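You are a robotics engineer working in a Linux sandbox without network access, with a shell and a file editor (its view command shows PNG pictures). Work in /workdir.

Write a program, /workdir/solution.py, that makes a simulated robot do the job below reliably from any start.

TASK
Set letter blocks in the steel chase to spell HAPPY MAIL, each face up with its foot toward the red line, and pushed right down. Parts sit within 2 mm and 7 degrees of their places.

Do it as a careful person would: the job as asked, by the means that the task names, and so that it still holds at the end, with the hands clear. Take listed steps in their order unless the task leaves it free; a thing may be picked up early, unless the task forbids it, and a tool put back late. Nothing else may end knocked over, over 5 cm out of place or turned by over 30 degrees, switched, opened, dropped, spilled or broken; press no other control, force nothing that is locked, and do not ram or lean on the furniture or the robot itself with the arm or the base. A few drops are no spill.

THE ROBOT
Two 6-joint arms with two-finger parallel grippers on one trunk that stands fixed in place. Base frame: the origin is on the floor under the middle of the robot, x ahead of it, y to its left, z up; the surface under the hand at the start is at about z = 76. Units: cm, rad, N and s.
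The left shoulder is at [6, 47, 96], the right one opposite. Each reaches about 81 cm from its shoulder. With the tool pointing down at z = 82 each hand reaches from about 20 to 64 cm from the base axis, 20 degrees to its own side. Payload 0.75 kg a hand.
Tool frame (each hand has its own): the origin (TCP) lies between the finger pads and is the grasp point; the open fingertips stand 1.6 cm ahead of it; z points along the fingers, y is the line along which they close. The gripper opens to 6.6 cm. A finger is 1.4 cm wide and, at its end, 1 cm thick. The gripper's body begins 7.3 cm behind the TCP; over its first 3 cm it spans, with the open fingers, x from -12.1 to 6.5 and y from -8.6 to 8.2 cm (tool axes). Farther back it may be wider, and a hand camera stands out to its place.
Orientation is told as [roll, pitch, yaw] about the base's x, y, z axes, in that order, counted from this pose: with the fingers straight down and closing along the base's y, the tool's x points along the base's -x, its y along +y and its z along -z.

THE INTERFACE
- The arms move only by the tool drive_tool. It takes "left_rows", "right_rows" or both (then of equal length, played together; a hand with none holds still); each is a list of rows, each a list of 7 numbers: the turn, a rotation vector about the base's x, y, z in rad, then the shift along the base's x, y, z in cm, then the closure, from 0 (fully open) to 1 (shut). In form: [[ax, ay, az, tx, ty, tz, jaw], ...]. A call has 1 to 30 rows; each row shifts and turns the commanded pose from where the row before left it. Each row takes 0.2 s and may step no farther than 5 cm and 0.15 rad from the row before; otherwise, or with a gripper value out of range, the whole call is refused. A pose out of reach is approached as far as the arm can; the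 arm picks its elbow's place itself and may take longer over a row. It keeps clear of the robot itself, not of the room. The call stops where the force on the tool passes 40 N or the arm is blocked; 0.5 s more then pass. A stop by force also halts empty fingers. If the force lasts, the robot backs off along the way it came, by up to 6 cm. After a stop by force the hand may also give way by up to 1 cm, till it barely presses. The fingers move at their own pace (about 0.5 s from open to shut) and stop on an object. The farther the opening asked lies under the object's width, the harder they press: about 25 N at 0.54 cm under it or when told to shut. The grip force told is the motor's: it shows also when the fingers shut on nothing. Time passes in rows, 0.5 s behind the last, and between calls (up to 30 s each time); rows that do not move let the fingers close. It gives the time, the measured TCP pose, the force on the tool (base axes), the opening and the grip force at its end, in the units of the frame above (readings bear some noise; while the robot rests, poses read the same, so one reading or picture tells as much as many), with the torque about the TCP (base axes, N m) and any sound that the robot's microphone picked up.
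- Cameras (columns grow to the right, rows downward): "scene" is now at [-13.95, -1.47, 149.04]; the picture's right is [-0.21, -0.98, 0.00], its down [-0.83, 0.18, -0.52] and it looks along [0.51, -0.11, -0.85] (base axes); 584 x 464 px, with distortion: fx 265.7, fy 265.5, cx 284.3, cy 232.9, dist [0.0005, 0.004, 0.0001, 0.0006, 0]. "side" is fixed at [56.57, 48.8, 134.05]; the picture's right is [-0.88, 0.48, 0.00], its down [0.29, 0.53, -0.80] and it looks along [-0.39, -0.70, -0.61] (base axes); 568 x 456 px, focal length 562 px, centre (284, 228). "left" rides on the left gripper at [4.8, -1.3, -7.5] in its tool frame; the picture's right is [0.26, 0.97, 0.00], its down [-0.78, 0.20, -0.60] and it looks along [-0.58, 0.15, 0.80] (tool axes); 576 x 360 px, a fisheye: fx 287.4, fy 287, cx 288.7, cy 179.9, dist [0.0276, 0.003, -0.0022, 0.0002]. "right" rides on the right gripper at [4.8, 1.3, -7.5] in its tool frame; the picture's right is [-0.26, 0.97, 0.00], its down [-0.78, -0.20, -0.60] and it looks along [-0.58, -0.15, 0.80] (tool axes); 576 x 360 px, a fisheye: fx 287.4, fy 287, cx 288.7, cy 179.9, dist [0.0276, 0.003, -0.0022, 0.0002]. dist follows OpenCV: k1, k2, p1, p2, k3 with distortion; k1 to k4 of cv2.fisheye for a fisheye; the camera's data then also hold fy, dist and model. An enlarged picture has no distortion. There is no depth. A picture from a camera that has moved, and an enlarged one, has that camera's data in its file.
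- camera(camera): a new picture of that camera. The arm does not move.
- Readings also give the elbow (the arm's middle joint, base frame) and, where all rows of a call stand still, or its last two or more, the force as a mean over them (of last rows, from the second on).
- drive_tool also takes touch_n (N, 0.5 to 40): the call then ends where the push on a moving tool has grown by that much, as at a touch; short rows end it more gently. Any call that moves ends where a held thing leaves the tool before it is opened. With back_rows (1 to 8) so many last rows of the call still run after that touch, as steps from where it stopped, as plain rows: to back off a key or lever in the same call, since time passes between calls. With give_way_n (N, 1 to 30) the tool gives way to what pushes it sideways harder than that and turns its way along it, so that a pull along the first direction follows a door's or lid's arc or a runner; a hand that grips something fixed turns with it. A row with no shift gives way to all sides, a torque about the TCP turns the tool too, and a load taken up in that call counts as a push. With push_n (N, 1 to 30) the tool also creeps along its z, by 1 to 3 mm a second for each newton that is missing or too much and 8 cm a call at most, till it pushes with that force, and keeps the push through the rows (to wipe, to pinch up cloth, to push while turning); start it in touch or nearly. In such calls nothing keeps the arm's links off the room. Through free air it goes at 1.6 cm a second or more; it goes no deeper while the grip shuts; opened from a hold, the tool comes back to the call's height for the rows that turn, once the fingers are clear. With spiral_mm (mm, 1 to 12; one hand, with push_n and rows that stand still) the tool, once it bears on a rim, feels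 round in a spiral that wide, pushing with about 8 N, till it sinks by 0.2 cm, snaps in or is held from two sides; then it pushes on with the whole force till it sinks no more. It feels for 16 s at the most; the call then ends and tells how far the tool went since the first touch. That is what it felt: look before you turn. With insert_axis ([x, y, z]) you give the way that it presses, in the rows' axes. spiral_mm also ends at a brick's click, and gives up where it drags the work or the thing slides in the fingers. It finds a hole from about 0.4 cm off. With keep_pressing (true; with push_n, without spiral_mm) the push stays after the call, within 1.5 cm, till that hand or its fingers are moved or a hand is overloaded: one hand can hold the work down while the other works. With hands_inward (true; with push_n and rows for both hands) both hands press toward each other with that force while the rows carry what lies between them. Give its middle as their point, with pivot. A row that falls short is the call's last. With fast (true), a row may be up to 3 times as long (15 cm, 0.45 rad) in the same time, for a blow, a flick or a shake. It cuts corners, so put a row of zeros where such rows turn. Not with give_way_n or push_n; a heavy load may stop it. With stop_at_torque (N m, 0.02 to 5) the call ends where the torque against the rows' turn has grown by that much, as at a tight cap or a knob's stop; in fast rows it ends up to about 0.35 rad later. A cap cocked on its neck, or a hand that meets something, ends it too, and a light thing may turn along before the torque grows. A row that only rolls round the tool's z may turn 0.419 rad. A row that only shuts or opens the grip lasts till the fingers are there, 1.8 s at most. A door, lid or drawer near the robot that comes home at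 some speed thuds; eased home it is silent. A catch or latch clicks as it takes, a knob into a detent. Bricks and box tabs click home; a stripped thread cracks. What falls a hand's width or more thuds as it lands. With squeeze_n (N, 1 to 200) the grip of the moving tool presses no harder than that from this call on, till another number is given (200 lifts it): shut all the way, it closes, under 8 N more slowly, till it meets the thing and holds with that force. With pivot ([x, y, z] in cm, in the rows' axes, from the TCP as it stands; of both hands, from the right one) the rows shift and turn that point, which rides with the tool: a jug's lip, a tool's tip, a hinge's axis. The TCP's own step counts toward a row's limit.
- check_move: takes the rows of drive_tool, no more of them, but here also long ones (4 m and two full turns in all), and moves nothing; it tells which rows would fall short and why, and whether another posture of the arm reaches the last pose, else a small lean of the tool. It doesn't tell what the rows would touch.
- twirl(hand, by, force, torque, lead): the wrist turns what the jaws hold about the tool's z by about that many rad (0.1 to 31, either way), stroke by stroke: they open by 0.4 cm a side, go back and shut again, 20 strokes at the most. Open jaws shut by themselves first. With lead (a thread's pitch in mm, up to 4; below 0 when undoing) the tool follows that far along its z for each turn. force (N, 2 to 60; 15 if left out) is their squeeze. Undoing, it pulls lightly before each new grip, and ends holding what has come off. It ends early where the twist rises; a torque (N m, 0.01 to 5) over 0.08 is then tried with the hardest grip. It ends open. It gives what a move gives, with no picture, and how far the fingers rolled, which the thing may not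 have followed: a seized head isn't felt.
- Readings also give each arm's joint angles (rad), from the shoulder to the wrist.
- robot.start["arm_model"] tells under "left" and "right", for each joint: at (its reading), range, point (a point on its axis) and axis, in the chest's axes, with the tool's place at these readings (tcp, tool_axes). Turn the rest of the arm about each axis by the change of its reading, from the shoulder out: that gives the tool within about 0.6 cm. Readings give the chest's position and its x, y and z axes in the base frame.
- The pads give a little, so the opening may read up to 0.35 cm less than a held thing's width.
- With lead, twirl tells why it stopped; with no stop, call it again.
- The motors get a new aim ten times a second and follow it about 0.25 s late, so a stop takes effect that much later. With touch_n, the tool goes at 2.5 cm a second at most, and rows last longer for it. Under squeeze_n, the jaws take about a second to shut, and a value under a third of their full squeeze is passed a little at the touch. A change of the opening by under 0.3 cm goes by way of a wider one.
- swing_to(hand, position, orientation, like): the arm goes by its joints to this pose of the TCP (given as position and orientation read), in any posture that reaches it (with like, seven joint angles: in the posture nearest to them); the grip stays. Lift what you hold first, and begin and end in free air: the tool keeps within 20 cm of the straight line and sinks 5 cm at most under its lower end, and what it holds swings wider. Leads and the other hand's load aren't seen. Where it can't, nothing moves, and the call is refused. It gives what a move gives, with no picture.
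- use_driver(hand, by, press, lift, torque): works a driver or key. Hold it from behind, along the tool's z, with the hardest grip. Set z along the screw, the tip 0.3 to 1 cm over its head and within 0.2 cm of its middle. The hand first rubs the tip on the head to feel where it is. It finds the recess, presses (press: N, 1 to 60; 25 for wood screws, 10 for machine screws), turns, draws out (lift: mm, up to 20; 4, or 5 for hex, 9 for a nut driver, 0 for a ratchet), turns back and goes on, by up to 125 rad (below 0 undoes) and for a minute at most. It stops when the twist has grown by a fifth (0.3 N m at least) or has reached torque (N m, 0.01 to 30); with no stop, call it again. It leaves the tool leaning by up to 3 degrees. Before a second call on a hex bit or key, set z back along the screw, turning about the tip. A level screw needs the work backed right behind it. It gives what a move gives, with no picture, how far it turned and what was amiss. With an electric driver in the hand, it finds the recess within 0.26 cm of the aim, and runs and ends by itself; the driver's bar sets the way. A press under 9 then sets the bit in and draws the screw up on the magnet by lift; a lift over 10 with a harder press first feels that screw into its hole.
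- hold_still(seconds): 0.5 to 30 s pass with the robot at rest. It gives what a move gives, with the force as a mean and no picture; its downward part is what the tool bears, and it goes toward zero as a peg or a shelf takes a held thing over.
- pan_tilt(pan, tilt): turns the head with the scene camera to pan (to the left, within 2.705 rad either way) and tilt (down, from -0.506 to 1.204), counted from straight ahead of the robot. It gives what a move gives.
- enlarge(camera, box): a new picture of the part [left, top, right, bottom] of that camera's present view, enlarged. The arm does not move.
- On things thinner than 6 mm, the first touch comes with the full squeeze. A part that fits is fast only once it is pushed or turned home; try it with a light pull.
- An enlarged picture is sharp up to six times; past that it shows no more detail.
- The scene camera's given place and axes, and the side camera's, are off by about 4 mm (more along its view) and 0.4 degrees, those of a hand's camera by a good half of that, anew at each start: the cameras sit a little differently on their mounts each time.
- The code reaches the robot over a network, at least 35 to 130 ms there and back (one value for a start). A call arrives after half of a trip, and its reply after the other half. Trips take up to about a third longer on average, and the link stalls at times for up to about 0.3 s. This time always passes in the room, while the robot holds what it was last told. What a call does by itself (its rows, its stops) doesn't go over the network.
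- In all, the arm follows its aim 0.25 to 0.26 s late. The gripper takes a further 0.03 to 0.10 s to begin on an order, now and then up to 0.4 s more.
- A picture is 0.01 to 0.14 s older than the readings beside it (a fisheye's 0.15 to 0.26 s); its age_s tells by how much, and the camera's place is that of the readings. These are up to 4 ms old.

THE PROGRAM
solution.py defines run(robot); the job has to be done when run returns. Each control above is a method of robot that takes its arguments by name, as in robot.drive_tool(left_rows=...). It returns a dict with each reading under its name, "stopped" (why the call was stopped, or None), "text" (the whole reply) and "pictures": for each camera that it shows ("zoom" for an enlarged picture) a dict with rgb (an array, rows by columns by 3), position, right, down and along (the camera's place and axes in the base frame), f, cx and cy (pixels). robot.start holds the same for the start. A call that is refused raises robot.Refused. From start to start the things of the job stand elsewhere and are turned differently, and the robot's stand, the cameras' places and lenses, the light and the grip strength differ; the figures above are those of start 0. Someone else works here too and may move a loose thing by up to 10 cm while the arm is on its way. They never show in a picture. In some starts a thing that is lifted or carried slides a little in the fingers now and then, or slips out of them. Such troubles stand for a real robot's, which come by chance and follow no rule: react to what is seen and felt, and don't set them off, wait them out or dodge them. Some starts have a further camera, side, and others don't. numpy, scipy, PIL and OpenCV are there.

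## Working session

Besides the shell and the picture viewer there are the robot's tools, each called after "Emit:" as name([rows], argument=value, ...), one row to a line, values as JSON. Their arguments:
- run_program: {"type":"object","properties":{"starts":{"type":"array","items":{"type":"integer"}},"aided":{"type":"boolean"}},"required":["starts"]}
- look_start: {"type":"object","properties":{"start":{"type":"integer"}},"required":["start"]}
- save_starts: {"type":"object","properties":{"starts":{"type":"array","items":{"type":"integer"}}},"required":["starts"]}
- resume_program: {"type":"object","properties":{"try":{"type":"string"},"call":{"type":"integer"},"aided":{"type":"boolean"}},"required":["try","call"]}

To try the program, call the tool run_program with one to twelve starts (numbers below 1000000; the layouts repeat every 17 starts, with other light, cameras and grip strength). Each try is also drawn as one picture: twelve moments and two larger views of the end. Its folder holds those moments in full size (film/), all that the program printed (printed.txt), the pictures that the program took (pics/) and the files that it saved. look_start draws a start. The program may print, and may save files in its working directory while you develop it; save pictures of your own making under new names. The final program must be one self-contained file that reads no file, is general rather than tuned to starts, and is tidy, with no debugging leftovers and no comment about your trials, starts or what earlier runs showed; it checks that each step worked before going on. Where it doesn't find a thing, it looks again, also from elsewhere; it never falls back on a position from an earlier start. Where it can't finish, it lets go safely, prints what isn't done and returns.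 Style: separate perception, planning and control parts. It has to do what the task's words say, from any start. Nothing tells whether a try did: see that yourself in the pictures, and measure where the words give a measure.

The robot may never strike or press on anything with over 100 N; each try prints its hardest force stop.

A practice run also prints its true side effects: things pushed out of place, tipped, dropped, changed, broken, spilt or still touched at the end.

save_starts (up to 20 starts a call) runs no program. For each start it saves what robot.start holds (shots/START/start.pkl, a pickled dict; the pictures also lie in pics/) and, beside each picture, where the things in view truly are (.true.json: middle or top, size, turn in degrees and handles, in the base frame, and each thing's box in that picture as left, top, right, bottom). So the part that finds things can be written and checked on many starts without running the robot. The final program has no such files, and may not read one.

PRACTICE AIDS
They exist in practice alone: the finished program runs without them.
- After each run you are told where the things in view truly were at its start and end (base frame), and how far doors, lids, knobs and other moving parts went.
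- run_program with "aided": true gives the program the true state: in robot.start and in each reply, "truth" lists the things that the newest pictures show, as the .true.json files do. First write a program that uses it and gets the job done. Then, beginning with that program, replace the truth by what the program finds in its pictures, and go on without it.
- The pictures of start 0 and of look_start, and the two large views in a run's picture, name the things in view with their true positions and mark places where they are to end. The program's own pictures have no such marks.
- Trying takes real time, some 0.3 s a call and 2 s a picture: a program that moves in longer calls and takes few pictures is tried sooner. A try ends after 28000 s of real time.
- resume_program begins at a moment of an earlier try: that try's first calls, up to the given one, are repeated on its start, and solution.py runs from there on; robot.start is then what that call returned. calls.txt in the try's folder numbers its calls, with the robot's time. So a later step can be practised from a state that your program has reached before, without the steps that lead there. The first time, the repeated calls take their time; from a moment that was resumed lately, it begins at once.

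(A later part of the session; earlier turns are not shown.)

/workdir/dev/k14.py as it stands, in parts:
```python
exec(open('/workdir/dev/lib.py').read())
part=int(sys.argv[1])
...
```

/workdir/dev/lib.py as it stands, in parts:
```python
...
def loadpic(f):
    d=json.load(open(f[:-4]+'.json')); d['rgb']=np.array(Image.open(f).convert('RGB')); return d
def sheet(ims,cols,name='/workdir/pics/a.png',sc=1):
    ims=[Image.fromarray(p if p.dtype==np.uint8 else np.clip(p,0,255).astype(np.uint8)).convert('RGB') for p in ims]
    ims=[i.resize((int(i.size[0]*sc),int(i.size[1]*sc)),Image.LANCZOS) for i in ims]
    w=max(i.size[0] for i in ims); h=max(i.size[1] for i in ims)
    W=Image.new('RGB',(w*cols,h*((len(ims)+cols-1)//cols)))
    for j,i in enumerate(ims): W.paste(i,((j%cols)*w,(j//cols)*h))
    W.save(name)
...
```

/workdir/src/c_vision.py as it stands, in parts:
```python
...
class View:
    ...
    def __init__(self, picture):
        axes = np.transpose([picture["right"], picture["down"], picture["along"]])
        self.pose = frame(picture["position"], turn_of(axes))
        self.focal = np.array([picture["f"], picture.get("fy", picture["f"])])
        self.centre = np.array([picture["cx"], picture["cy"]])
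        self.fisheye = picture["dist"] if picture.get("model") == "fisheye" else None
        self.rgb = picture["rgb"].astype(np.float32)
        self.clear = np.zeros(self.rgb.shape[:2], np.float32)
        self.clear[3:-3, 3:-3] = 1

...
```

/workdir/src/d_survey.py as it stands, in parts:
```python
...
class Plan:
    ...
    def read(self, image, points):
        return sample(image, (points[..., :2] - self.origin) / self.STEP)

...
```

Emit:
run_program(starts=[335,336,337,338,339,340,341,342,343,344,345,346])

```text
start 335: the program ran to its end; ended at 654 s after 434 calls; force stops 0; side effects: none; picture: runs/034_start335/film.png
truly, at the start (base frame, cm): letter h block middle [49.1, -3.0, 77.6], turned -95.0 degrees; letter a block middle [44.6, -12.1, 77.6], turned -17.0 degrees; letter p block middle [43.7, 2.6, 77.6], turned -2.0 degrees; letter p block middle [49.2, -13.8, 77.6], turned 99.0 degrees; letter y block middle [43.7, -3.0, 77.6], turned -100.0 degrees; letter m block middle [40.6, -30.3, 77.2], turned -90.0 degrees; letter a block middle [49.0, 13.1, 77.6], turned -81.0 degrees; letter i block middle [49.0, 7.9, 77.6], turned -90.0 degrees; letter l block middle [41.2, 13.0, 77.6], turned -100.0 degrees; steel chase middle [34.2, -4.0, 76.7], turned -90.0 degrees; letter e block middle [43.8, -8.2, 77.6], turned -77.0 degrees; letter r block middle [49.2, -8.5, 77.6], turned -100.0 degrees; type tray middle [46.4, -3.0, 76.5], turned -89.0 degrees; letter t block middle [49.3, -19.0, 77.6], turned -80.0 degrees; letter s block middle [49.1, 2.4, 77.6], turned -100.0 degrees; letter o block middle [43.6, 7.8, 77.6], turned -95.0 degrees
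truly, at the end (base frame, cm): letter h block middle [34.8, 7.0, 77.7], turned -90.0 degrees; letter a block middle [34.8, -10.2, 77.7], turned -90.0 degrees; letter p block middle [34.8, 2.1, 77.7], turned -90.0 degrees; letter p block middle [34.8, -0.3, 77.7], turned -90.0 degrees; letter y block middle [34.8, -2.8, 77.7], turned -90.0 degrees; letter m block middle [34.8, -7.7, 77.7], turned -90.0 degrees; letter a block middle [34.8, 4.5, 77.7], turned -90.0 degrees; letter i block middle [34.8, -12.6, 77.7], turned -90.0 degrees; letter l block middle [34.8, -15.0, 77.7], turned -90.0 degrees; letter t block middle [49.3, -19.0, 77.6], turned -80.0 degrees; black card strip middle [62.3, -32.5, 76.0]; patterned paper strip middle [64.8, -40.2, 76.1]
HAPPY MAIL is set.

start 336: the program ran to its end; ended at 571 s after 391 calls; force stops 0; side effects: none; picture: runs/034_start336/film.png
truly, at the start (base frame, cm): letter h block middle [43.6, -7.4, 77.6], turned -94.0 degrees; letter a block middle [38.4, -18.3, 77.6], turned 175.0 degrees; letter p block middle [38.3, -0.5, 77.6], turned -6.0 degrees; letter p block middle [43.8, -18.2, 77.6], turned 100.0 degrees; letter y block middle [38.2, -7.4, 77.6], turned -100.0 degrees; letter m block middle [30.6, -30.1, 77.2], turned -88.0 degrees; letter a block middle [43.3, 8.7, 77.6], turned -81.0 degrees; letter i block middle [43.4, 3.5, 77.6], turned -89.0 degrees; letter l block middle [36.1, 9.4, 77.6], turned 149.0 degrees; letter o block middle [38.0, 3.3, 77.6], turned -94.0 degrees; letter e block middle [38.3, -12.7, 77.6], turned -77.0 degrees; steel chase middle [29.2, -9.0, 76.7], turned -90.0 degrees; letter s block middle [43.5, -2.0, 77.6], turned -99.0 degrees; letter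 r block middle [43.7, -12.9, 77.6], turned -99.0 degrees; type tray middle [40.9, -7.4, 76.5], turned -89.0 degrees; letter t block middle [43.9, -23.5, 77.6], turned -79.0 degrees
truly, at the end (base frame, cm): letter h block middle [29.8, 2.1, 77.7], turned -90.0 degrees; letter a block middle [29.8, -15.1, 77.7], turned -90.0 degrees; letter p block middle [29.8, -2.8, 77.7], turned -90.0 degrees; letter p block middle [29.8, -5.3, 77.7], turned -90.0 degrees; letter y block middle [29.8, -7.7, 77.7], turned -90.0 degrees; letter m block middle [29.8, -12.6, 77.7], turned -90.0 degrees; letter a block middle [29.8, -0.5, 77.7], turned -90.0 degrees; letter i block middle [29.8, -17.5, 77.7], turned -90.0 degrees; letter l block middle [29.8, -20.0, 77.7], turned -90.0 degrees; letter t block middle [43.9, -23.5, 77.6], turned -79.0 degrees; black card strip middle [57.3, -37.5, 76.0]; patterned paper strip middle [59.8, -45.2, 76.1]; card scrap middle [54.5, -23.5, 76.0], turned -76.0 degrees; letter e block middle [38.3, -12.7, 77.6], turned -77.0 degrees; letter scale tare button middle [65.4, 52.5, 77.9], slid to -0.0 (shut 0.0, open 0.2); letter r block middle [43.7, -12.9, 77.6], turned -99.0 degrees
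truly, parts that move: letter scale tare button slides from 0 (shut) to 2 (open) mm: -0 at the start, -0 to -0 on the way, -0 at the end
HAPPY MAIL is set.

start 337: the program ran to its end; ended at 584 s after 417 calls; force stops 0; side effects: none; picture: runs/034_start337/film.png
truly, at the start (base frame, cm): letter h block middle [43.8, -7.5, 77.6], turned -150.0 degrees; letter a block middle [38.9, -19.9, 77.6], turned 174.0 degrees; letter p block middle [38.9, -3.4, 77.6], turned -3.0 degrees; letter p block middle [42.9, -18.2, 77.6], turned -169.0 degrees; letter y block middle [38.9, -9.0, 77.6], turned -101.0 degrees; letter m block middle [27.8, -27.8, 77.2], turned -143.0 degrees; letter a block middle [44.3, 7.0, 77.6], turned -82.0 degrees; letter i block middle [44.3, 1.8, 77.6], turned -90.0 degrees; letter l block middle [38.6, 9.4, 77.6], turned 102.0 degrees; letter o block middle [38.9, 1.8, 77.6], turned -95.0 degrees; gift tag middle [55.0, 8.0, 76.0], turned 12.0 degrees; letter s block middle [44.3, -3.7, 77.6], turned -101.0 degrees; letter e block middle [38.9, -14.2, 77.6], turned -78.0 degrees; steel chase middle [29.2, -9.0, 76.7], turned -90.0 degrees; gift tag middle [54.0, 0.0, 76.0], turned -5.0 degrees; letter r block middle [44.3, -14.6, 77.6], turned -100.0 degrees
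truly, at the end (base frame, cm): letter h block middle [29.8, 2.1, 77.7], turned -90.0 degrees; letter a block middle [29.8, -15.1, 77.7], turned -90.0 degrees; letter p block middle [29.8, -2.8, 77.7], turned -90.0 degrees; letter p block middle [29.8, -5.3, 77.7], turned -90.0 degrees; letter y block middle [29.8, -7.7, 77.7], turned -90.0 degrees; letter m block middle [29.8, -12.6, 77.7], turned -90.0 degrees; letter a block middle [29.8, -0.5, 77.7], turned -90.0 degrees; letter i block middle [29.8, -17.5, 77.7], turned -90.0 degrees; letter l block middle [29.8, -20.0, 77.7], turned -90.0 degrees; letter t block middle [44.3, -25.1, 77.6], turned -81.0 degrees; black card strip middle [57.3, -37.5, 76.0]; patterned paper strip middle [59.8, -45.2, 76.1]; letter e block middle [38.9, -14.2, 77.6], turned -78.0 degrees; card scrap middle [54.5, -23.5, 76.0], turned -76.0 degrees; letter r block middle [44.3, -14.6, 77.6], turned -100.0 degrees
truly, parts that move: letter scale tare button slides from 0 (shut) to 2 (open) mm: -0 at the start, -0 to -0 on the way, -0 at the end
HAPPY MAIL is set.

start 338: the program ran to its end; ended at 602 s after 416 calls; force stops 0; side effects: none; picture: runs/034_start338/film.png
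truly, at the start (base frame, cm): letter h block middle [42.9, -10.8, 77.6], turned 78.0 degrees; letter a block middle [38.9, -19.9, 77.6], turned 174.0 degrees; letter p block middle [36.6, -2.2, 77.6], turned -85.0 degrees; letter p block middle [44.3, -19.9, 77.6], turned 99.0 degrees; letter y block middle [38.9, -9.0, 77.6], turned -101.0 degrees; letter m block middle [30.3, -28.8, 77.2], turned -102.0 degrees; letter a block middle [46.6, 7.7, 77.6], turned -111.0 degrees; letter i block middle [45.2, 2.2, 77.6], turned 19.0 degrees; letter l block middle [37.3, 8.8, 77.6], turned 33.0 degrees; letter e block middle [38.9, -14.2, 77.6], turned -78.0 degrees; steel chase middle [29.2, -9.0, 76.7], turned -90.0 degrees; letter r block middle [44.3, -14.6, 77.6], turned -100.0 degrees; type tray middle [41.6, -9.0, 76.5], turned -90.0 degrees; letter s block middle [44.3, -3.7, 77.6], turned -101.0 degrees; letter o block middle [38.9, 1.8, 77.6], turned -95.0 degrees; letter t block middle [44.3, -25.1, 77.6], turned -81.0 degrees
truly, at the end (base frame, cm): letter h block middle [29.8, 2.0, 77.7], turned -90.0 degrees; letter a block middle [29.8, -15.1, 77.7], turned -90.0 degrees; letter p block middle [29.8, -2.9, 77.7], turned -90.0 degrees; letter p block middle [29.8, -5.3, 77.7], turned -90.0 degrees; letter y block middle [29.8, -7.7, 77.7], turned -90.0 degrees; letter m block middle [29.8, -12.6, 77.7], turned -90.0 degrees; letter a block middle [29.8, -0.5, 77.7], turned -90.0 degrees; letter i block middle [29.8, -17.6, 77.7], turned -90.0 degrees; letter l block middle [29.8, -20.0, 77.7], turned -90.0 degrees; letter t block middle [44.3, -25.1, 77.6], turned -81.0 degrees; black card strip middle [57.3, -37.5, 76.0]; patterned paper strip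 middle [59.8, -45.2, 76.1]; letter e block middle [38.9, -14.2, 77.6], turned -78.0 degrees; card scrap middle [54.5, -23.5, 76.0], turned -76.0 degrees; letter r block middle [44.3, -14.6, 77.6], turned -100.0 degrees; steel chase middle [29.2, -9.0, 76.7], turned -90.0 degrees
HAPPY MAIL is set.

start 339: the program ran to its end; ended at 560 s after 411 calls; force stops 0; side effects: none; picture: runs/034_start339/film.png
truly, at the start (base frame, cm): letter h block middle [46.6, -8.1, 77.6], turned -88.0 degrees; letter a block middle [36.7, -17.7, 77.6], turned -92.0 degrees; letter p block middle [38.9, -3.4, 77.6], turned -3.0 degrees; letter p block middle [42.0, -21.3, 77.6], turned 133.0 degrees; letter y block middle [37.1, -8.6, 77.6], turned -159.0 degrees; letter m block middle [26.1, -33.9, 77.2], turned 77.0 degrees; letter a block middle [46.5, 8.1, 77.6], turned -58.0 degrees; letter i block middle [44.3, 1.8, 77.6], turned -90.0 degrees; letter l block middle [36.9, 6.2, 77.6], turned -111.0 degrees; letter e block middle [38.9, -14.2, 77.6], turned -78.0 degrees; letter r block middle [44.3, -14.6, 77.6], turned -100.0 degrees; letter t block middle [44.3, -25.1, 77.6], turned -81.0 degrees; type tray middle [41.6, -9.0, 76.5], turned -90.0 degrees; steel chase middle [29.2, -9.0, 76.7], turned -90.0 degrees; letter s block middle [44.3, -3.7, 77.6], turned -101.0 degrees; card scrap middle [54.5, -23.5, 76.0], turned -76.0 degrees
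truly, at the end (base frame, cm): letter h block middle [29.8, 2.0, 77.7], turned -90.0 degrees; letter a block middle [29.8, -15.1, 77.7], turned -90.0 degrees; letter p block middle [29.8, -5.3, 77.7], turned -90.0 degrees; letter p block middle [29.8, -2.9, 77.7], turned -90.0 degrees; letter y block middle [29.8, -7.7, 77.7], turned -90.0 degrees; letter m block middle [29.8, -12.6, 77.7], turned -90.0 degrees; letter a block middle [29.8, -0.5, 77.7], turned -90.0 degrees; letter i block middle [29.8, -17.5, 77.7], turned -90.0 degrees; letter l block middle [29.8, -20.0, 77.7], turned -90.0 degrees; letter t block middle [44.3, -25.1, 77.6], turned -81.0 degrees; black card strip middle [57.3, -37.5, 76.0]; patterned paper strip middle [59.8, -45.2, 76.1]; letter e block middle [38.9, -14.2, 77.6], turned -78.0 degrees; card scrap middle [54.5, -23.5, 76.0], turned -76.0 degrees; letter r block middle [44.3, -14.6, 77.6], turned -100.0 degrees; steel chase middle [29.2, -9.0, 76.7], turned -90.0 degrees
truly, parts that move: letter scale tare button slides from 0 (shut) to 2 (open) mm: -0 at the start, -0 to -0 on the way, -0 at the end
Looking again: Y is not where it was
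HAPPY MAIL is set.

start 340: the program ran to its end; ended at 693 s after 491 calls; force stops 0; side effects: none; picture: runs/034_start340/film.png
truly, at the start (base frame, cm): letter h block middle [44.0, -6.0, 77.6], turned -94.0 degrees; letter a block middle [39.0, -17.0, 77.6], turned 175.0 degrees; letter p block middle [38.5, -0.6, 77.6], turned -1.0 degrees; letter p block middle [43.9, -15.4, 77.6], turned -89.0 degrees; letter y block middle [36.6, -6.6, 77.6], turned -162.0 degrees; letter m block middle [32.5, -35.7, 77.2], turned -93.0 degrees; letter a block middle [44.5, 11.0, 77.6], turned -151.0 degrees; letter i block middle [43.7, 4.8, 77.6], turned -88.0 degrees; letter l block middle [38.1, 9.9, 77.6], turned -81.0 degrees; letter e block middle [38.8, -11.4, 77.6], turned -76.0 degrees; steel chase middle [29.2, -9.0, 76.7], turned -90.0 degrees; letter r block middle [44.2, -11.5, 77.6], turned -99.0 degrees; type tray middle [41.3, -6.1, 76.5], turned -88.0 degrees; letter t block middle [44.5, -22.1, 77.6], turned -79.0 degrees; letter s block middle [43.9, -0.7, 77.6], turned -99.0 degrees; letter o block middle [38.3, 4.6, 77.6], turned -93.0 degrees
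truly, at the end (base frame, cm): letter h block middle [29.8, 2.0, 77.7], turned -90.0 degrees; letter a block middle [29.8, -15.1, 77.7], turned -90.0 degrees; letter p block middle [29.8, -5.3, 77.7], turned -89.0 degrees; letter p block middle [29.8, -2.9, 77.7], turned -90.0 degrees; letter y block middle [29.8, -7.8, 77.7], turned -90.0 degrees; letter m block middle [29.8, -12.7, 77.7], turned -90.0 degrees; letter a block middle [29.8, -0.4, 77.7], turned -90.0 degrees; letter i block middle [29.8, -17.5, 77.7], turned -90.0 degrees; letter l block middle [29.8, -20.0, 77.7], turned -90.0 degrees; letter t block middle [44.5, -22.1, 77.6], turned -79.0 degrees; black card strip middle [57.3, -37.5, 76.0]; patterned paper strip middle [59.8, -45.2, 76.1]; card scrap middle [54.5, -23.5, 76.0], turned -76.0 degrees; letter e block middle [38.8, -11.4, 77.6], turned -76.0 degrees; letter r block middle [44.2, -11.5, 77.6], turned -99.0 degrees; steel chase middle [29.2, -9.0, 76.7], turned -90.0 degrees
HAPPY MAIL is set.

start 341: the program ran to its end; ended at 640 s after 437 calls; force stops 0; side effects: none; picture: runs/034_start341/film.png
truly, at the start (base frame, cm): letter h block middle [49.3, -4.0, 77.6], turned -95.0 degrees; letter a block middle [43.9, -14.9, 77.6], turned 174.0 degrees; letter p block middle [43.9, 1.6, 77.6], turned -3.0 degrees; letter p block middle [49.3, -14.9, 77.6], turned 99.0 degrees; letter y block middle [43.9, -4.0, 77.6], turned -101.0 degrees; letter m block middle [30.9, -21.4, 77.2], turned -29.0 degrees; letter a block middle [51.5, 14.7, 77.6], turned -72.0 degrees; letter i block middle [49.3, 6.8, 77.6], turned -90.0 degrees; letter l block middle [43.9, 12.1, 77.6], turned -83.0 degrees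; steel chase middle [34.2, -4.0, 76.7], turned -90.0 degrees; letter o block middle [43.9, 6.8, 77.6], turned -95.0 degrees; letter e block middle [43.9, -9.2, 77.6], turned -78.0 degrees; letter r block middle [49.3, -9.6, 77.6], turned -100.0 degrees; type tray middle [46.6, -4.0, 76.5], turned -90.0 degrees; letter t block middle [49.3, -20.1, 77.6], turned -81.0 degrees; letter s block middle [49.3, 1.3, 77.6], turned -101.0 degrees
truly, at the end (base frame, cm): letter h block middle [34.8, 7.0, 77.7], turned -90.0 degrees; letter a block middle [34.8, -10.1, 77.7], turned -90.0 degrees; letter p block middle [34.8, 2.1, 77.7], turned -90.0 degrees; letter p block middle [34.8, -0.3, 77.7], turned -90.0 degrees; letter y block middle [34.8, -2.8, 77.7], turned -90.0 degrees; letter m block middle [34.8, -7.6, 77.7], turned -90.0 degrees; letter a block middle [34.8, 4.5, 77.7], turned -90.0 degrees; letter i block middle [34.8, -12.6, 77.7], turned -90.0 degrees; letter l block middle [34.8, -15.0, 77.7], turned -90.0 degrees; letter t block middle [49.3, -20.1, 77.6], turned -80.0 degrees; black card strip middle [62.3, -32.5, 76.0]; patterned paper strip middle [64.8, -40.2, 76.1]
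HAPPY MAIL is set.

start 342: the program ran to its end; ended at 630 s after 430 calls; force stops 0; side effects: none; picture: runs/034_start342/film.png
truly, at the start (base frame, cm): letter h block middle [49.3, -4.0, 77.6], turned -95.0 degrees; letter a block middle [43.9, -14.9, 77.6], turned 174.0 degrees; letter p block middle [43.3, 0.2, 77.6], turned 12.0 degrees; letter p block middle [49.3, -14.9, 77.6], turned 99.0 degrees; letter y block middle [43.9, -4.0, 77.6], turned -101.0 degrees; letter m block middle [32.0, -23.7, 77.2], turned -22.0 degrees; letter a block middle [48.1, 13.7, 77.6], turned 38.0 degrees; letter i block middle [51.2, 7.0, 77.6], turned -114.0 degrees; letter l block middle [41.8, 14.7, 77.6], turned -9.0 degrees; steel chase middle [34.2, -4.0, 76.7], turned -90.0 degrees; letter e block middle [43.9, -9.2, 77.6], turned -78.0 degrees; type tray middle [46.6, -4.0, 76.5], turned -90.0 degrees; letter r block middle [49.3, -9.6, 77.6], turned -100.0 degrees; letter s block middle [49.3, 1.3, 77.6], turned -101.0 degrees; letter o block middle [43.9, 6.8, 77.6], turned -95.0 degrees; letter t block middle [49.3, -20.1, 77.6], turned -81.0 degrees
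truly, at the end (base frame, cm): letter h block middle [34.8, 7.0, 77.7], turned -91.0 degrees; letter a block middle [34.8, -10.1, 77.7], turned -90.0 degrees; letter p block middle [34.8, -0.3, 77.7], turned -90.0 degrees; letter p block middle [34.8, 2.2, 77.7], turned -90.0 degrees; letter y block middle [34.8, -2.8, 77.7], turned -90.0 degrees; letter m block middle [34.8, -7.6, 77.7], turned -90.0 degrees; letter a block middle [34.8, 4.5, 77.7], turned -90.0 degrees; letter i block middle [34.8, -12.6, 77.7], turned -90.0 degrees; letter l block middle [34.8, -15.0, 77.7], turned -90.0 degrees; letter t block middle [49.3, -20.1, 77.6], turned -81.0 degrees; black card strip middle [62.3, -32.5, 76.0]; patterned paper strip middle [64.8, -40.2, 76.1]
HAPPY MAIL is set.

start 343: the program ran to its end; ended at 634 s after 428 calls; force stops 0; side effects: none; picture: runs/034_start343/film.png
truly, at the start (base frame, cm): letter h block middle [49.3, -4.0, 77.6], turned -95.0 degrees; letter a block middle [42.9, -17.9, 77.6], turned 132.0 degrees; letter p block middle [43.9, 1.6, 77.6], turned -3.0 degrees; letter p block middle [48.4, -15.0, 77.6], turned -37.0 degrees; letter y block middle [43.9, -4.0, 77.6], turned -101.0 degrees; letter m block middle [31.5, -23.1, 77.2], turned -128.0 degrees; letter a block middle [49.3, 12.0, 77.6], turned -82.0 degrees; letter i block middle [48.3, 7.9, 77.6], turned -136.0 degrees; letter l block middle [43.9, 12.1, 77.6], turned -83.0 degrees; letter o block middle [43.9, 6.8, 77.6], turned -95.0 degrees; steel chase middle [34.2, -4.0, 76.7], turned -90.0 degrees; letter e block middle [43.9, -9.2, 77.6], turned -78.0 degrees; letter s block middle [49.3, 1.3, 77.6], turned -101.0 degrees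; letter r block middle [49.3, -9.6, 77.6], turned -100.0 degrees; type tray middle [46.6, -4.0, 76.5], turned -90.0 degrees; letter t block middle [49.3, -20.1, 77.6], turned -81.0 degrees
truly, at the end (base frame, cm): letter h block middle [34.8, 7.0, 77.7], turned -90.0 degrees; letter a block middle [34.8, -10.1, 77.7], turned -90.0 degrees; letter p block middle [34.8, 2.1, 77.7], turned -90.0 degrees; letter p block middle [34.8, -0.3, 77.7], turned -90.0 degrees; letter y block middle [34.8, -2.7, 77.7], turned -90.0 degrees; letter m block middle [34.8, -7.7, 77.7], turned -90.0 degrees; letter a block middle [34.8, 4.5, 77.7], turned -90.0 degrees; letter i block middle [34.8, -12.6, 77.7], turned -90.0 degrees; letter l block middle [34.8, -15.0, 77.7], turned -90.0 degrees; letter t block middle [49.3, -20.1, 77.6], turned -81.0 degrees; black card strip middle [62.3, -32.5, 76.0]; patterned paper strip middle [64.9, -40.2, 76.1]
HAPPY MAIL is set.

start 344: the program ran to its end; ended at 637 s after 434 calls; force stops 0; side effects: none; picture: runs/034_start344/film.png
truly, at the start (base frame, cm): letter h block middle [42.8, -9.5, 77.6], turned 45.0 degrees; letter a block middle [38.9, -19.9, 77.6], turned 174.0 degrees; letter p block middle [38.9, -3.4, 77.6], turned -3.0 degrees; letter p block middle [44.3, -19.9, 77.6], turned 99.0 degrees; letter y block middle [38.9, -9.0, 77.6], turned -101.0 degrees; letter m block middle [30.7, -36.9, 77.2], turned -158.0 degrees; letter a block middle [42.6, 8.8, 77.6], turned 145.0 degrees; letter i block middle [43.7, 0.6, 77.6], turned -24.0 degrees; letter l block middle [37.2, 9.6, 77.6], turned -13.0 degrees; letter e block middle [38.9, -14.2, 77.6], turned -78.0 degrees;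 steel chase middle [29.2, -9.0, 76.7], turned -90.0 degrees; letter r block middle [44.3, -14.6, 77.6], turned -100.0 degrees; type tray middle [41.6, -9.0, 76.5], turned -90.0 degrees; letter s block middle [44.3, -3.7, 77.6], turned -101.0 degrees; letter o block middle [38.9, 1.8, 77.6], turned -95.0 degrees; letter t block middle [44.3, -25.1, 77.6], turned -81.0 degrees
truly, at the end (base frame, cm): letter h block middle [29.8, 2.1, 77.7], turned -90.0 degrees; letter a block middle [29.8, -15.1, 77.7], turned -90.0 degrees; letter p block middle [29.8, -2.8, 77.7], turned -90.0 degrees; letter p block middle [29.8, -5.3, 77.7], turned -90.0 degrees; letter y block middle [29.8, -7.8, 77.7], turned -90.0 degrees; letter m block middle [29.8, -12.6, 77.7], turned -90.0 degrees; letter a block middle [29.8, -0.5, 77.7], turned -89.0 degrees; letter i block middle [29.8, -17.5, 77.7], turned -90.0 degrees; letter l block middle [29.8, -20.0, 77.7], turned -90.0 degrees; letter t block middle [44.3, -25.1, 77.6], turned -81.0 degrees; black card strip middle [57.3, -37.5, 76.0]; patterned paper strip middle [59.8, -45.2, 76.1]; letter e block middle [38.9, -14.2, 77.6], turned -78.0 degrees; card scrap middle [54.5, -23.5, 76.0], turned -76.0 degrees; letter r block middle [44.3, -14.6, 77.6], turned -100.0 degrees; steel chase middle [29.2, -9.0, 76.7], turned -90.0 degrees
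Looking again: M is not where it was
HAPPY MAIL is set.

start 345: the program ran to its end; ended at 664 s after 445 calls; force stops 0; side effects: none; picture: runs/034_start345/film.png
truly, at the start (base frame, cm): letter h block middle [48.1, 3.6, 77.6], turned -10.0 degrees; letter a block middle [43.7, -6.9, 77.6], turned 175.0 degrees; letter p block middle [43.4, 9.5, 77.6], turned -2.0 degrees; letter p block middle [49.1, -6.8, 77.6], turned 100.0 degrees; letter y block middle [43.5, 4.0, 77.6], turned -100.0 degrees; letter m block middle [42.4, -13.7, 77.6], turned 54.0 degrees; letter a block middle [47.5, 22.5, 77.6], turned -117.0 degrees; letter i block middle [48.6, 14.9, 77.6], turned -89.0 degrees; letter l block middle [43.1, 20.0, 77.6], turned -81.0 degrees; steel chase middle [34.2, 1.0, 76.7], turned -90.0 degrees; letter e block middle [43.6, -1.2, 77.6], turned -77.0 degrees; letter r block middle [49.0, -1.5, 77.6], turned -99.0 degrees; letter t block middle [49.2, -12.0, 77.6], turned -79.0 degrees; type tray middle [46.2, 4.0, 76.5], turned -89.0 degrees; letter o block middle [43.2, 14.8, 77.6], turned -94.0 degrees; letter s block middle [48.8, 9.4, 77.6], turned -99.0 degrees
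truly, at the end (base frame, cm): letter h block middle [34.8, 12.0, 77.7], turned -90.0 degrees; letter a block middle [34.8, -5.1, 77.7], turned -90.0 degrees; letter p block middle [34.8, 7.1, 77.7], turned -90.0 degrees; letter p block middle [34.8, 4.6, 77.7], turned -90.0 degrees; letter y block middle [34.8, 2.2, 77.7], turned -90.0 degrees; letter m block middle [34.8, -2.7, 77.7], turned -90.0 degrees; letter a block middle [34.8, 9.6, 77.7], turned -90.0 degrees; letter i block middle [34.8, -7.5, 77.7], turned -90.0 degrees; letter l block middle [34.8, -10.0, 77.7], turned -90.0 degrees; letter o block middle [43.2, 14.8, 77.6], turned -94.0 degrees; patterned paper strip middle [64.9, -35.2, 76.1]; black card strip middle [62.3, -27.5, 76.0]
HAPPY MAIL is set.

start 346: the program ran to its end; ended at 801 s after 547 calls; force stops 0; side effects: none; picture: runs/034_start346/film.png
truly, at the start (base frame, cm): letter h block middle [43.5, -10.7, 77.6], turned 31.0 degrees; letter a block middle [39.1, -19.8, 77.6], turned 174.0 degrees; letter p block middle [39.0, -1.9, 77.6], turned -3.0 degrees; letter p block middle [44.5, -19.8, 77.6], turned 99.0 degrees; letter y block middle [39.1, -8.9, 77.6], turned -101.0 degrees; letter m block middle [33.7, -31.8, 77.2], turned 98.0 degrees; letter a block middle [46.8, 5.2, 77.6], turned 170.0 degrees; letter i block middle [47.1, 1.5, 77.6], turned -180.0 degrees; letter l block middle [39.1, 9.6, 77.6], turned -131.0 degrees; letter o block middle [39.1, 1.9, 77.6], turned -95.0 degrees; letter e block middle [39.1, -14.1, 77.6], turned -78.0 degrees; steel chase middle [29.2, -9.0, 76.7], turned -90.0 degrees; letter r block middle [44.5, -14.5, 77.6], turned -100.0 degrees; type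 tray middle [41.8, -8.9, 76.5], turned -90.0 degrees; letter s block middle [44.5, -3.6, 77.6], turned -100.0 degrees; letter t block middle [44.5, -25.0, 77.6], turned -80.0 degrees
truly, at the end (base frame, cm): letter h block middle [29.8, 2.0, 77.7], turned -90.0 degrees; letter a block middle [29.8, -15.1, 77.7], turned -90.0 degrees; letter p block middle [29.8, -5.3, 77.7], turned -90.0 degrees; letter p block middle [29.8, -2.8, 77.7], turned -90.0 degrees; letter y block middle [29.8, -7.8, 77.7], turned -90.0 degrees; letter m block middle [29.8, -12.6, 77.7], turned -90.0 degrees; letter a block middle [29.8, -0.5, 77.7], turned -90.0 degrees; letter i block middle [29.8, -17.5, 77.7], turned -90.0 degrees; letter l block middle [29.8, -20.0, 77.7], turned -90.0 degrees; letter t block middle [44.5, -25.0, 77.6], turned -80.0 degrees; black card strip middle [57.3, -37.5, 76.0]; patterned paper strip middle [59.8, -45.2, 76.1]; letter e block middle [39.1, -14.1, 77.6], turned -78.0 degrees; card scrap middle [54.5, -23.5, 76.0], turned -76.0 degrees; letter r block middle [44.5, -14.5, 77.6], turned -100.0 degrees; steel chase middle [29.2, -9.0, 76.7], turned -90.0 degrees
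P is not right down
HAPPY MAIL is set.
```

```bash
cd /workdir; cmp solution.py keep/solution_034.py && echo same; grep -n map_coordinates src/*.py; ls runs/034_start346; ls runs/034_start346/pics | grep png | tr '\n' ' '; echo; cat runs/034_start346/printed.txt; ls runs/034_start346/film; for s in 339 344; do ls runs/034_start$s/pics | grep png | tr '\n' ' '; echo; done
```

```text
same
src/a_geometry.py:12:from scipy.ndimage import gaussian_filter, map_coordinates
calls.txt
film
film.png
pics
printed.txt
solution.py
000_left.png 000_right.png 000_scene.png 000_side.png 004_scene.png 005_zoom.png 006_zoom.png 007_zoom.png 011_left.png 014_left.png 016_left.png 019_zoom.png 026_right.png 029_right.png 031_right.png 034_zoom.png 037_zoom.png 042_zoom.png 046_zoom.png 055_zoom.png 057_zoom.png 061_zoom.png 063_zoom.png 068_zoom.png 077_zoom.png 080_zoom.png 091_zoom.png 098_zoom.png 110_zoom.png 112_zoom.png 117_zoom.png 125_zoom.png 128_zoom.png 138_zoom.png 140_zoom.png 142_zoom.png 145_zoom.png 149_zoom.png 155_zoom.png 158_zoom.png 165_zoom.png 168_zoom.png 172_zoom.png 174_zoom.png 176_zoom.png 180_zoom.png 182_zoom.png 185_zoom.png 194_zoom.png 197_zoom.png 199_zoom.png 204_zoom.png 206_zoom.png 211_zoom.png 219_zoom.png 227_zoom.png 248_zoom.png 252_zoom.png 262_zoom.png 265_zoom.png 273_zoom.png 275_zoom.png 279_zoom.png 287_zoom.png 290_zoom.png 298_zoom.png 300_zoom.png 303_zoom.png 305_zoom.png 309_zoom.png 313_zoom.png 316_zoom.png 320_zoom.png 325_zoom.png 328_zoom.png 340_zoom.png 343_zoom.png 349_zoom.png 351_zoom.png 355_zoom.png 360_zoom.png 363_zoom.png 374_zoom.png 376_zoom.png 378_zoom.png 380_zoom.png 384_zoom.png 392_zoom.png 398_zoom.png 401_zoom.png 408_zoom.png 410_zoom.png 425_zoom.png 428_zoom.png 436_zoom.png 438_zoom.png 442_zoom.png 444_zoom.png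 448_zoom.png 456_zoom.png 459_zoom.png 466_zoom.png 468_zoom.png 481_zoom.png 484_zoom.png 490_zoom.png 492_zoom.png 495_zoom.png 497_zoom.png 499_zoom.png 505_zoom.png 507_zoom.png 509_zoom.png 515_zoom.png 517_zoom.png 519_zoom.png 521_zoom.png 527_zoom.png 529_zoom.png 533_zoom.png 540_zoom.png 541_zoom.png 546_zoom.png 547_zoom.png 552_zoom.png 553_zoom.png 558_zoom.png 559_zoom.png 564_zoom.png 565_zoom.png 570_zoom.png 571_zoom.png 577_zoom.png 578_zoom.png 583_zoom.png 584_zoom.png 589_zoom.png 590_zoom.png 595_scene.png 596_zoom.png 597_zoom.png 598_zoom.png 
P is not right down
HAPPY MAIL is set.
00_0s.png
01_38s.png
02_65s.png
03_104s.png
04_150s.png
05_214s.png
06_267s.png
07_370s.png
08_509s.png
09_665s.png
10_738s.png
11_801s.png
000_left.png 000_right.png 000_scene.png 000_side.png 004_scene.png 005_zoom.png 006_zoom.png 007_zoom.png 012_left.png 015_left.png 017_left.png 020_zoom.png 026_right.png 029_right.png 031_right.png 034_zoom.png 038_zoom.png 043_zoom.png 047_zoom.png 054_zoom.png 057_zoom.png 059_zoom.png 061_zoom.png 064_zoom.png 070_zoom.png 072_zoom.png 077_zoom.png 086_zoom.png 089_zoom.png 097_zoom.png 099_zoom.png 102_zoom.png 105_zoom.png 109_zoom.png 118_zoom.png 121_zoom.png 130_zoom.png 132_zoom.png 138_zoom.png 140_zoom.png 144_zoom.png 150_zoom.png 153_zoom.png 161_zoom.png 164_zoom.png 171_zoom.png 173_zoom.png 178_zoom.png 183_zoom.png 189_scene.png 190_zoom.png 191_zoom.png 192_zoom.png 196_zoom.png 200_zoom.png 208_zoom.png 210_zoom.png 214_zoom.png 216_zoom.png 218_zoom.png 221_zoom.png 224_zoom.png 228_zoom.png 233_zoom.png 237_zoom.png 251_zoom.png 253_zoom.png 256_zoom.png 258_zoom.png 260_zoom.png 263_zoom.png 266_zoom.png 270_zoom.png 277_zoom.png 280_zoom.png 287_zoom.png 289_zoom.png 293_zoom.png 295_zoom.png 299_zoom.png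 306_zoom.png 312_zoom.png 315_zoom.png 332_zoom.png 335_zoom.png 339_zoom.png 341_zoom.png 345_zoom.png 350_zoom.png 353_zoom.png 363_zoom.png 365_zoom.png 369_zoom.png 371_zoom.png 373_zoom.png 376_zoom.png 378_zoom.png 381_zoom.png 385_zoom.png 387_zoom.png 391_zoom.png 397_zoom.png 398_zoom.png 404_zoom.png 405_zoom.png 410_zoom.png 411_zoom.png 416_zoom.png 417_zoom.png 422_zoom.png 423_zoom.png 428_zoom.png 429_zoom.png 435_zoom.png 436_zoom.png 441_zoom.png 442_zoom.png 447_zoom.png 448_zoom.png 453_scene.png 454_zoom.png 455_zoom.png 456_zoom.png 
000_left.png 000_right.png 000_scene.png 000_side.png 004_scene.png 005_zoom.png 006_zoom.png 007_zoom.png 011_left.png 014_left.png 016_left.png 019_zoom.png 025_right.png 028_right.png 030_right.png 033_zoom.png 036_zoom.png 041_zoom.png 045_zoom.png 054_zoom.png 057_zoom.png 060_zoom.png 062_zoom.png 067_zoom.png 076_zoom.png 079_zoom.png 088_zoom.png 090_zoom.png 094_zoom.png 096_zoom.png 098_zoom.png 106_zoom.png 108_zoom.png 113_zoom.png 123_zoom.png 126_zoom.png 135_zoom.png 138_zoom.png 141_zoom.png 143_zoom.png 148_zoom.png 155_zoom.png 158_zoom.png 169_zoom.png 171_zoom.png 174_zoom.png 176_zoom.png 181_zoom.png 186_zoom.png 189_zoom.png 199_zoom.png 201_zoom.png 209_zoom.png 211_zoom.png 215_zoom.png 221_zoom.png 226_scene.png 227_zoom.png 228_zoom.png 229_zoom.png 233_zoom.png 236_zoom.png 245_zoom.png 247_zoom.png 253_zoom.png 255_zoom.png 259_zoom.png 264_zoom.png 268_zoom.png 274_zoom.png 276_zoom.png 282_zoom.png 284_zoom.png 288_zoom.png 296_zoom.png 303_zoom.png 306_zoom.png 324_zoom.png 327_zoom.png 338_zoom.png 341_zoom.png 348_zoom.png 350_zoom.png 353_zoom.png 355_zoom.png 360_zoom.png 367_zoom.png 370_zoom.png 378_zoom.png 380_zoom.png 391_zoom.png 395_zoom.png 401_zoom.png 403_zoom.png 407_zoom.png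 409_zoom.png 413_zoom.png 420_zoom.png 421_zoom.png 426_zoom.png 427_zoom.png 432_zoom.png 433_zoom.png 438_zoom.png 439_zoom.png 444_zoom.png 445_zoom.png 451_zoom.png 452_zoom.png 457_zoom.png 458_zoom.png 463_zoom.png 464_zoom.png 469_zoom.png 470_zoom.png 475_scene.png 476_zoom.png 477_zoom.png 478_zoom.png 
```

View /workdir/runs/034_start346/film.png

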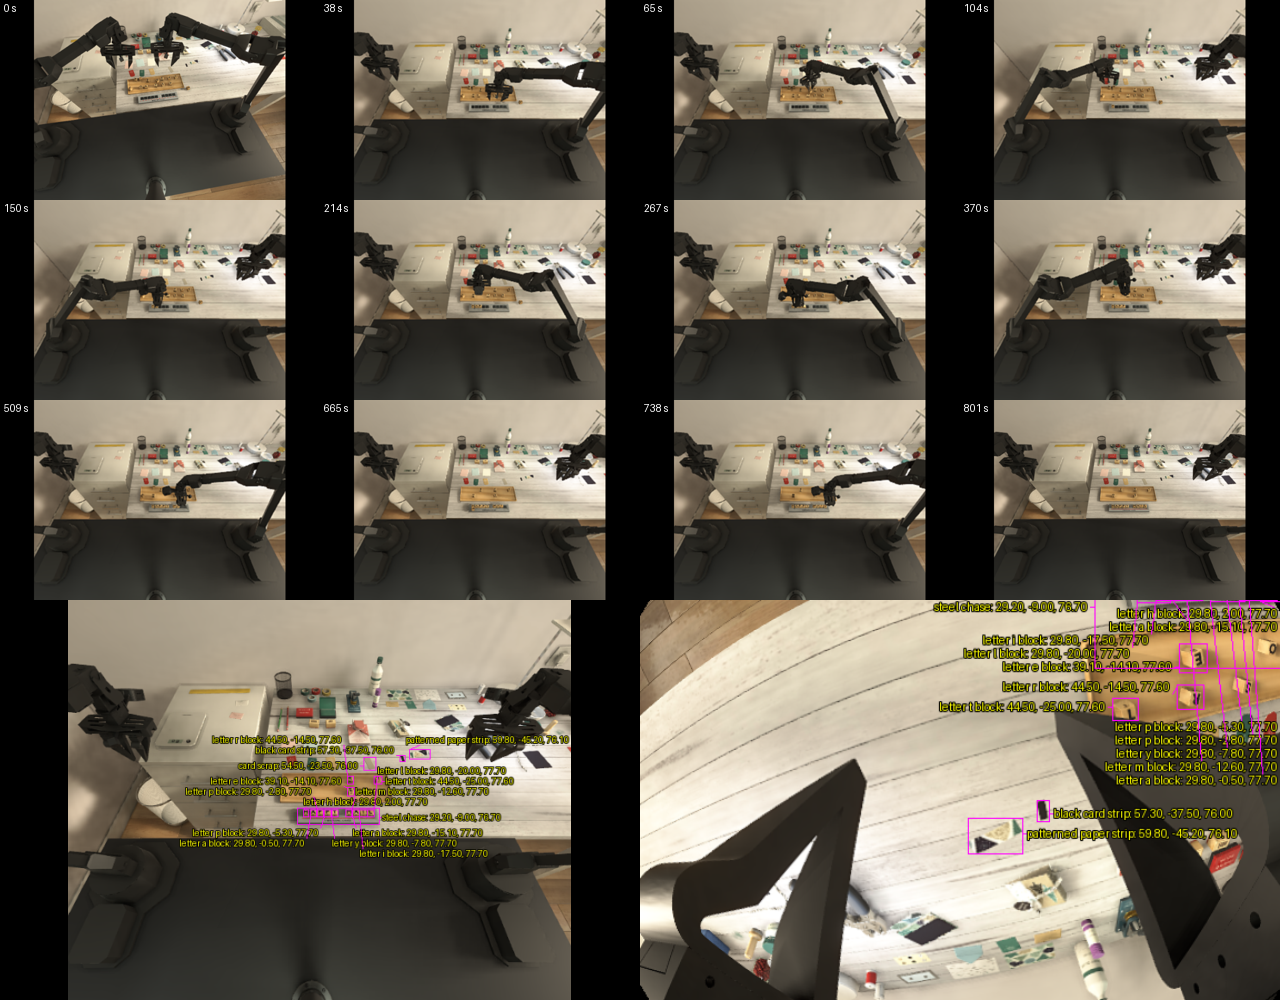

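```bash
cd /workdir; export OMP_NUM_THREADS=1; python3 - <<'E'
exec(open('dev/lib.py').read())
d='runs/034_start346/pics/'
N=[138,140,142,145,149,155,158,165,168,172,174,176,180,182,185,194,197,199,204,206]
ims=[]
for n in N:
    im=np.array(Image.open(d+'%03d_zoom.png'%n).convert('RGB')); im=(255*(im/255.)**.7).astype(np.uint8); cv2.putText(im,str(n),(10,40),0,1.3,(255,255,0),3); ims.append(im)
sheet(ims,5,sc=.62)
E
```

```text
(no output)
```

View /workdir/pics/a.png

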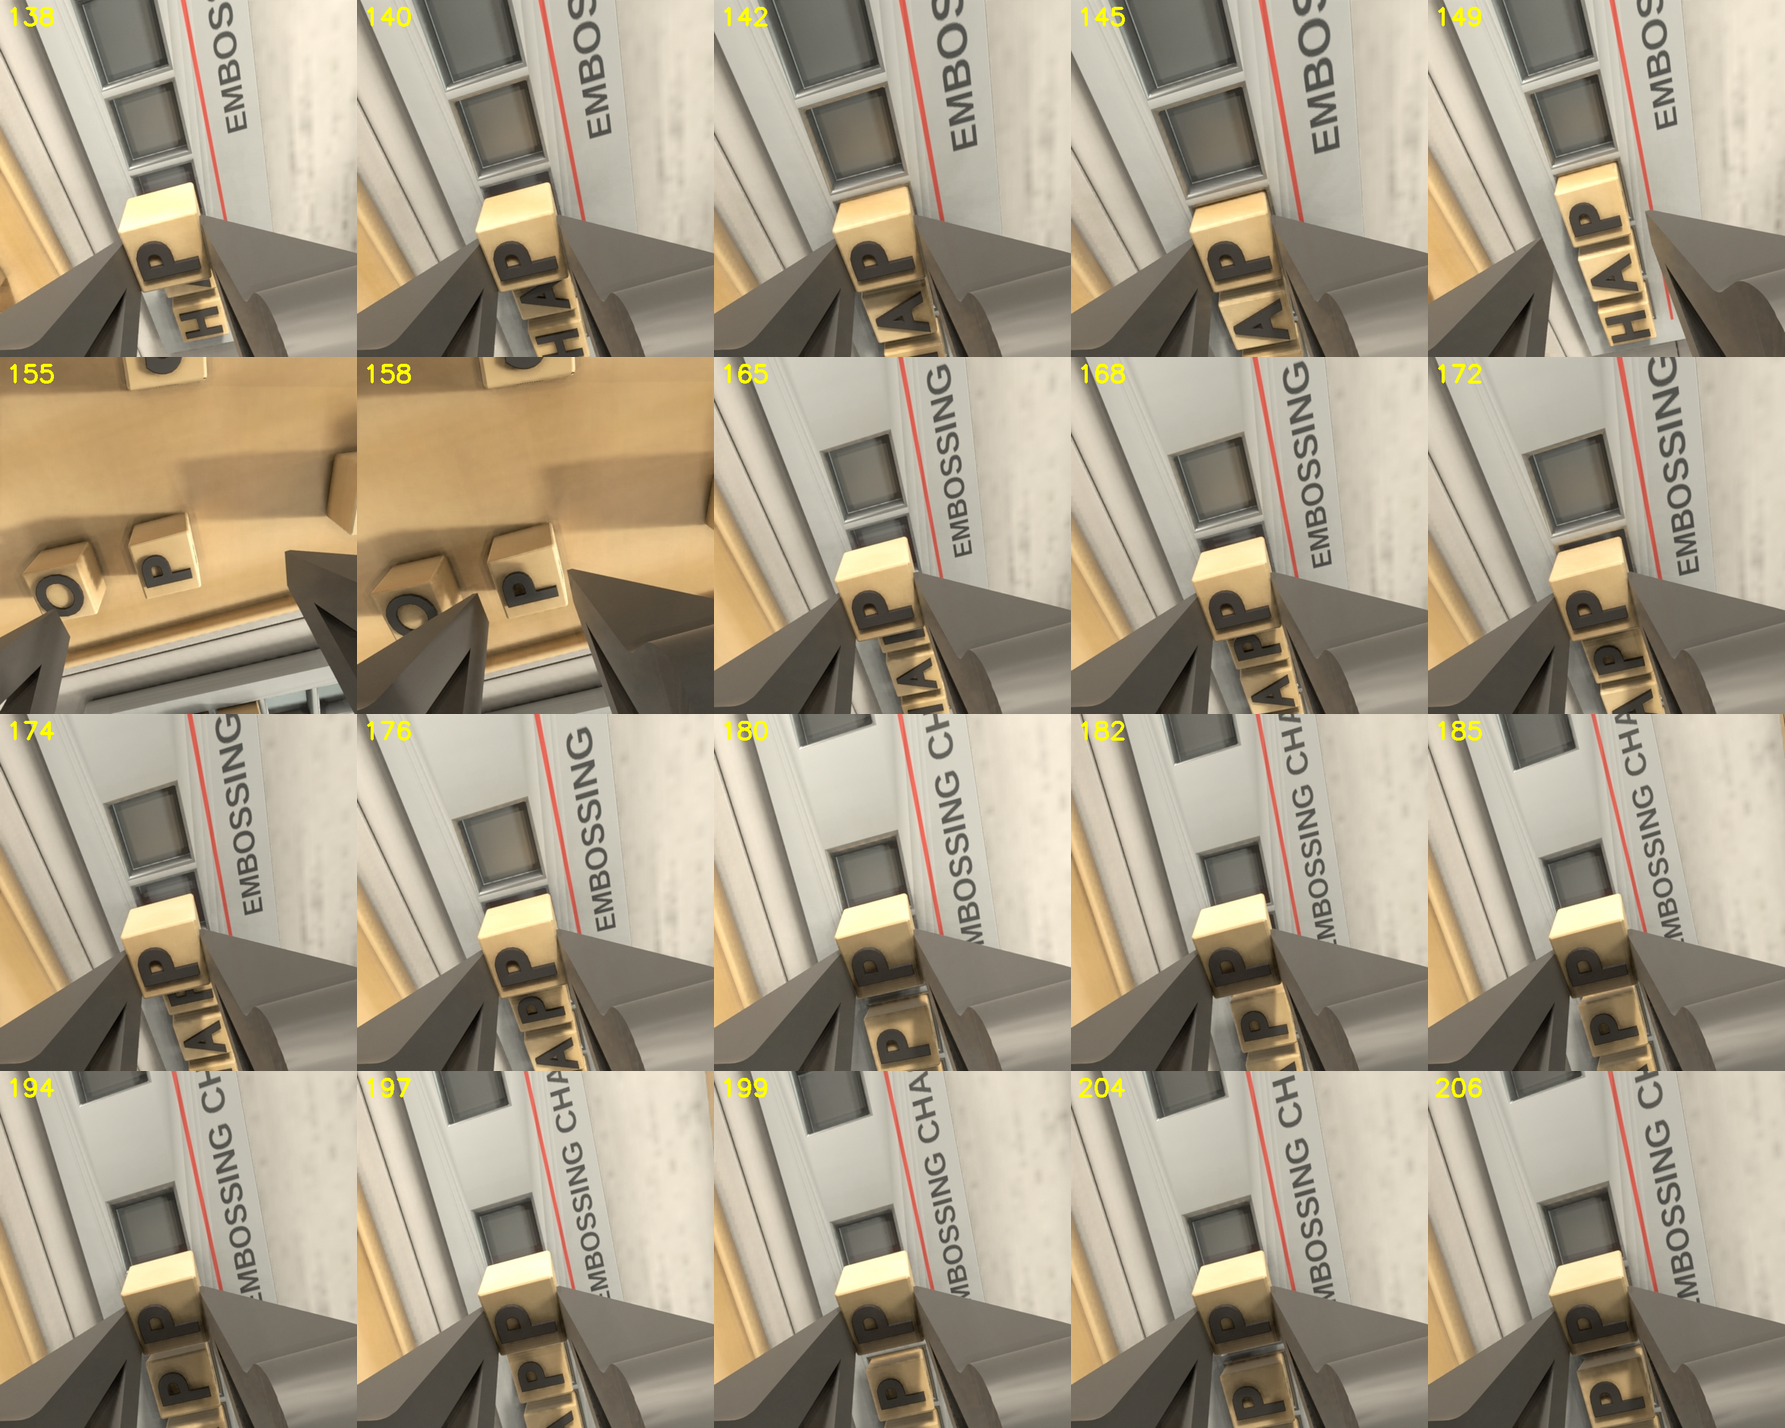

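```bash
cd /workdir; export OMP_NUM_THREADS=1; python3 - <<'E'
exec(open('dev/lib.py').read())
d='runs/034_start346/pics/'
N=[211,219,227,248,252,262,265,273,275,279,287,290,298,300,303,305,309,313,316,320]
ims=[]
for n in N:
    im=np.array(Image.open(d+'%03d_zoom.png'%n).convert('RGB')); im=(255*(im/255.)**.7).astype(np.uint8); cv2.putText(im,str(n),(10,40),0,1.3,(255,255,0),3); ims.append(im)
sheet(ims,5,sc=.62)
for n in [165,168,172,174,176,180,182,185,194,197,199,204,206,211,219]:
    p=loadpic(d+'%03d_zoom.png'%n); print(n,np.array(p['position']))
E
cat dev/replay.py | head -30; sed -n 145,200p runs/034_start346/calls.txt | tr '\n' ';' | cut -c1-1500
```

```text
165 [28.88 -9.61 89.8 ]
168 [28.82 -9.33 88.87]
172 [28.9  -9.21 87.96]
174 [28.91 -9.18 89.34]
176 [28.69 -9.47 88.78]
180 [28.85 -6.37 88.87]
182 [28.88 -6.25 90.47]
185 [28.62 -5.86 90.29]
194 [28.69 -5.8  89.39]
197 [28.58 -5.82 90.84]
199 [28.6  -6.16 90.27]
204 [28.64 -6.12 89.22]
206 [28.6  -5.83 88.8 ]
211 [28.48 -5.56 91.45]
219 [28.21  3.24 86.69]
exec(open('/workdir/dev/lib.py').read())
FITS=[]
class End(BaseException): pass
class Fake:
    class Refused(Exception): pass
    def __init__(s,d,upto=10**9):
        s.d=d; s.start,s.calls=pickle.load(open(d+'/log.pkl','rb')); s.i=0; s.upto=upto; s.files=sorted([f for f in glob.glob(d+'/pics/*.png') if '/000_' not in f],key=lambda f:int(os.path.basename(f).split('_')[0])); s.fill(s.start,0)
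    def fill(s,r,i):
        for k,p in r['pictures'].items(): p['rgb']=np.array(Image.open(s.files.pop(0) if i else f'{s.d}/pics/000_{k}.png').convert('RGB'))
        return r
    def __getattr__(s,name):
        def call(**kw):
            if s.i>=min(len(s.calls),s.upto): raise End
            n,k,r=s.calls[s.i]; s.i+=1
            if n!=name: print('diverged at',s.i,n,name); raise End
            return s.fill(dict(r,pictures={a:dict(b) for a,b in r['pictures'].items()}),s.i)
        return call
def replay(d,upto=10**9,quiet=False):
    R=Fake(d,upto); np.set_printoptions(precision=2)
    exec(open('/workdir/dev/hooks.py').read(),globals(),{'say':lambda *a:quiet or __import__('builtins').print('[%d]'%R.i,*a)})
    j=Job(R)
    try: j.run()
    except End: pass
    return j
def show_fits(F,cols=3,sc=1):
    ims=[];last=None
    for v,s,p,r in F:
        if v.tag==last: items.append((s,r.pose)); ims[-1]=overlay(v,items)
        else: items=[(s,r.pose)]; ims.append(overlay(v,items))
        last=v.tag
145 229.3 s drive_tool;146 229.3 s enlarge;147 231.1 s drive_tool;148 231.2 s enlarge;149 233.6 s drive_tool;150 234.8 s drive_tool;151 236.6 s drive_tool;152 236.7 s enlarge;153 238.7 s drive_tool;154 238.8 s enlarge;155 240.3 s drive_tool;156 240.4 s enlarge;157 242.0 s drive_tool;158 243.2 s drive_tool;159 244.4 s drive_tool;160 245.6 s drive_tool;161 246.8 s drive_tool;162 248.1 s drive_tool;163 249.3 s drive_tool;164 251.1 s drive_tool;165 251.2 s enlarge;166 253.1 s drive_tool;167 253.2 s enlarge;168 254.8 s drive_tool;169 254.9 s enlarge;170 256.5 s drive_tool;171 257.7 s drive_tool;172 258.9 s drive_tool;173 260.4 s drive_tool;174 260.5 s enlarge;175 262.5 s drive_tool;176 262.6 s enlarge;177 264.1 s drive_tool;178 265.3 s drive_tool;179 267.3 s drive_tool;180 267.4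 s enlarge;181 270.1 s drive_tool;182 272.9 s drive_tool;183 275.1 s swing_to;184 280.4 s drive_tool;185 281.7 s drive_tool;186 282.9 s drive_tool;187 283.0 s enlarge;188 286.4 s drive_tool;189 288.0 s drive_tool;190 289.2 s drive_tool;191 291.2 s drive_tool;192 292.4 s drive_tool;193 293.5 s drive_tool;194 295.3 s drive_tool;195 295.4 s enlarge;196 297.0 s drive_tool;197 300.2 s drive_tool;198 302.0 s drive_tool;199 303.2 s drive_tool;200 304.4 s drive_tool;
```

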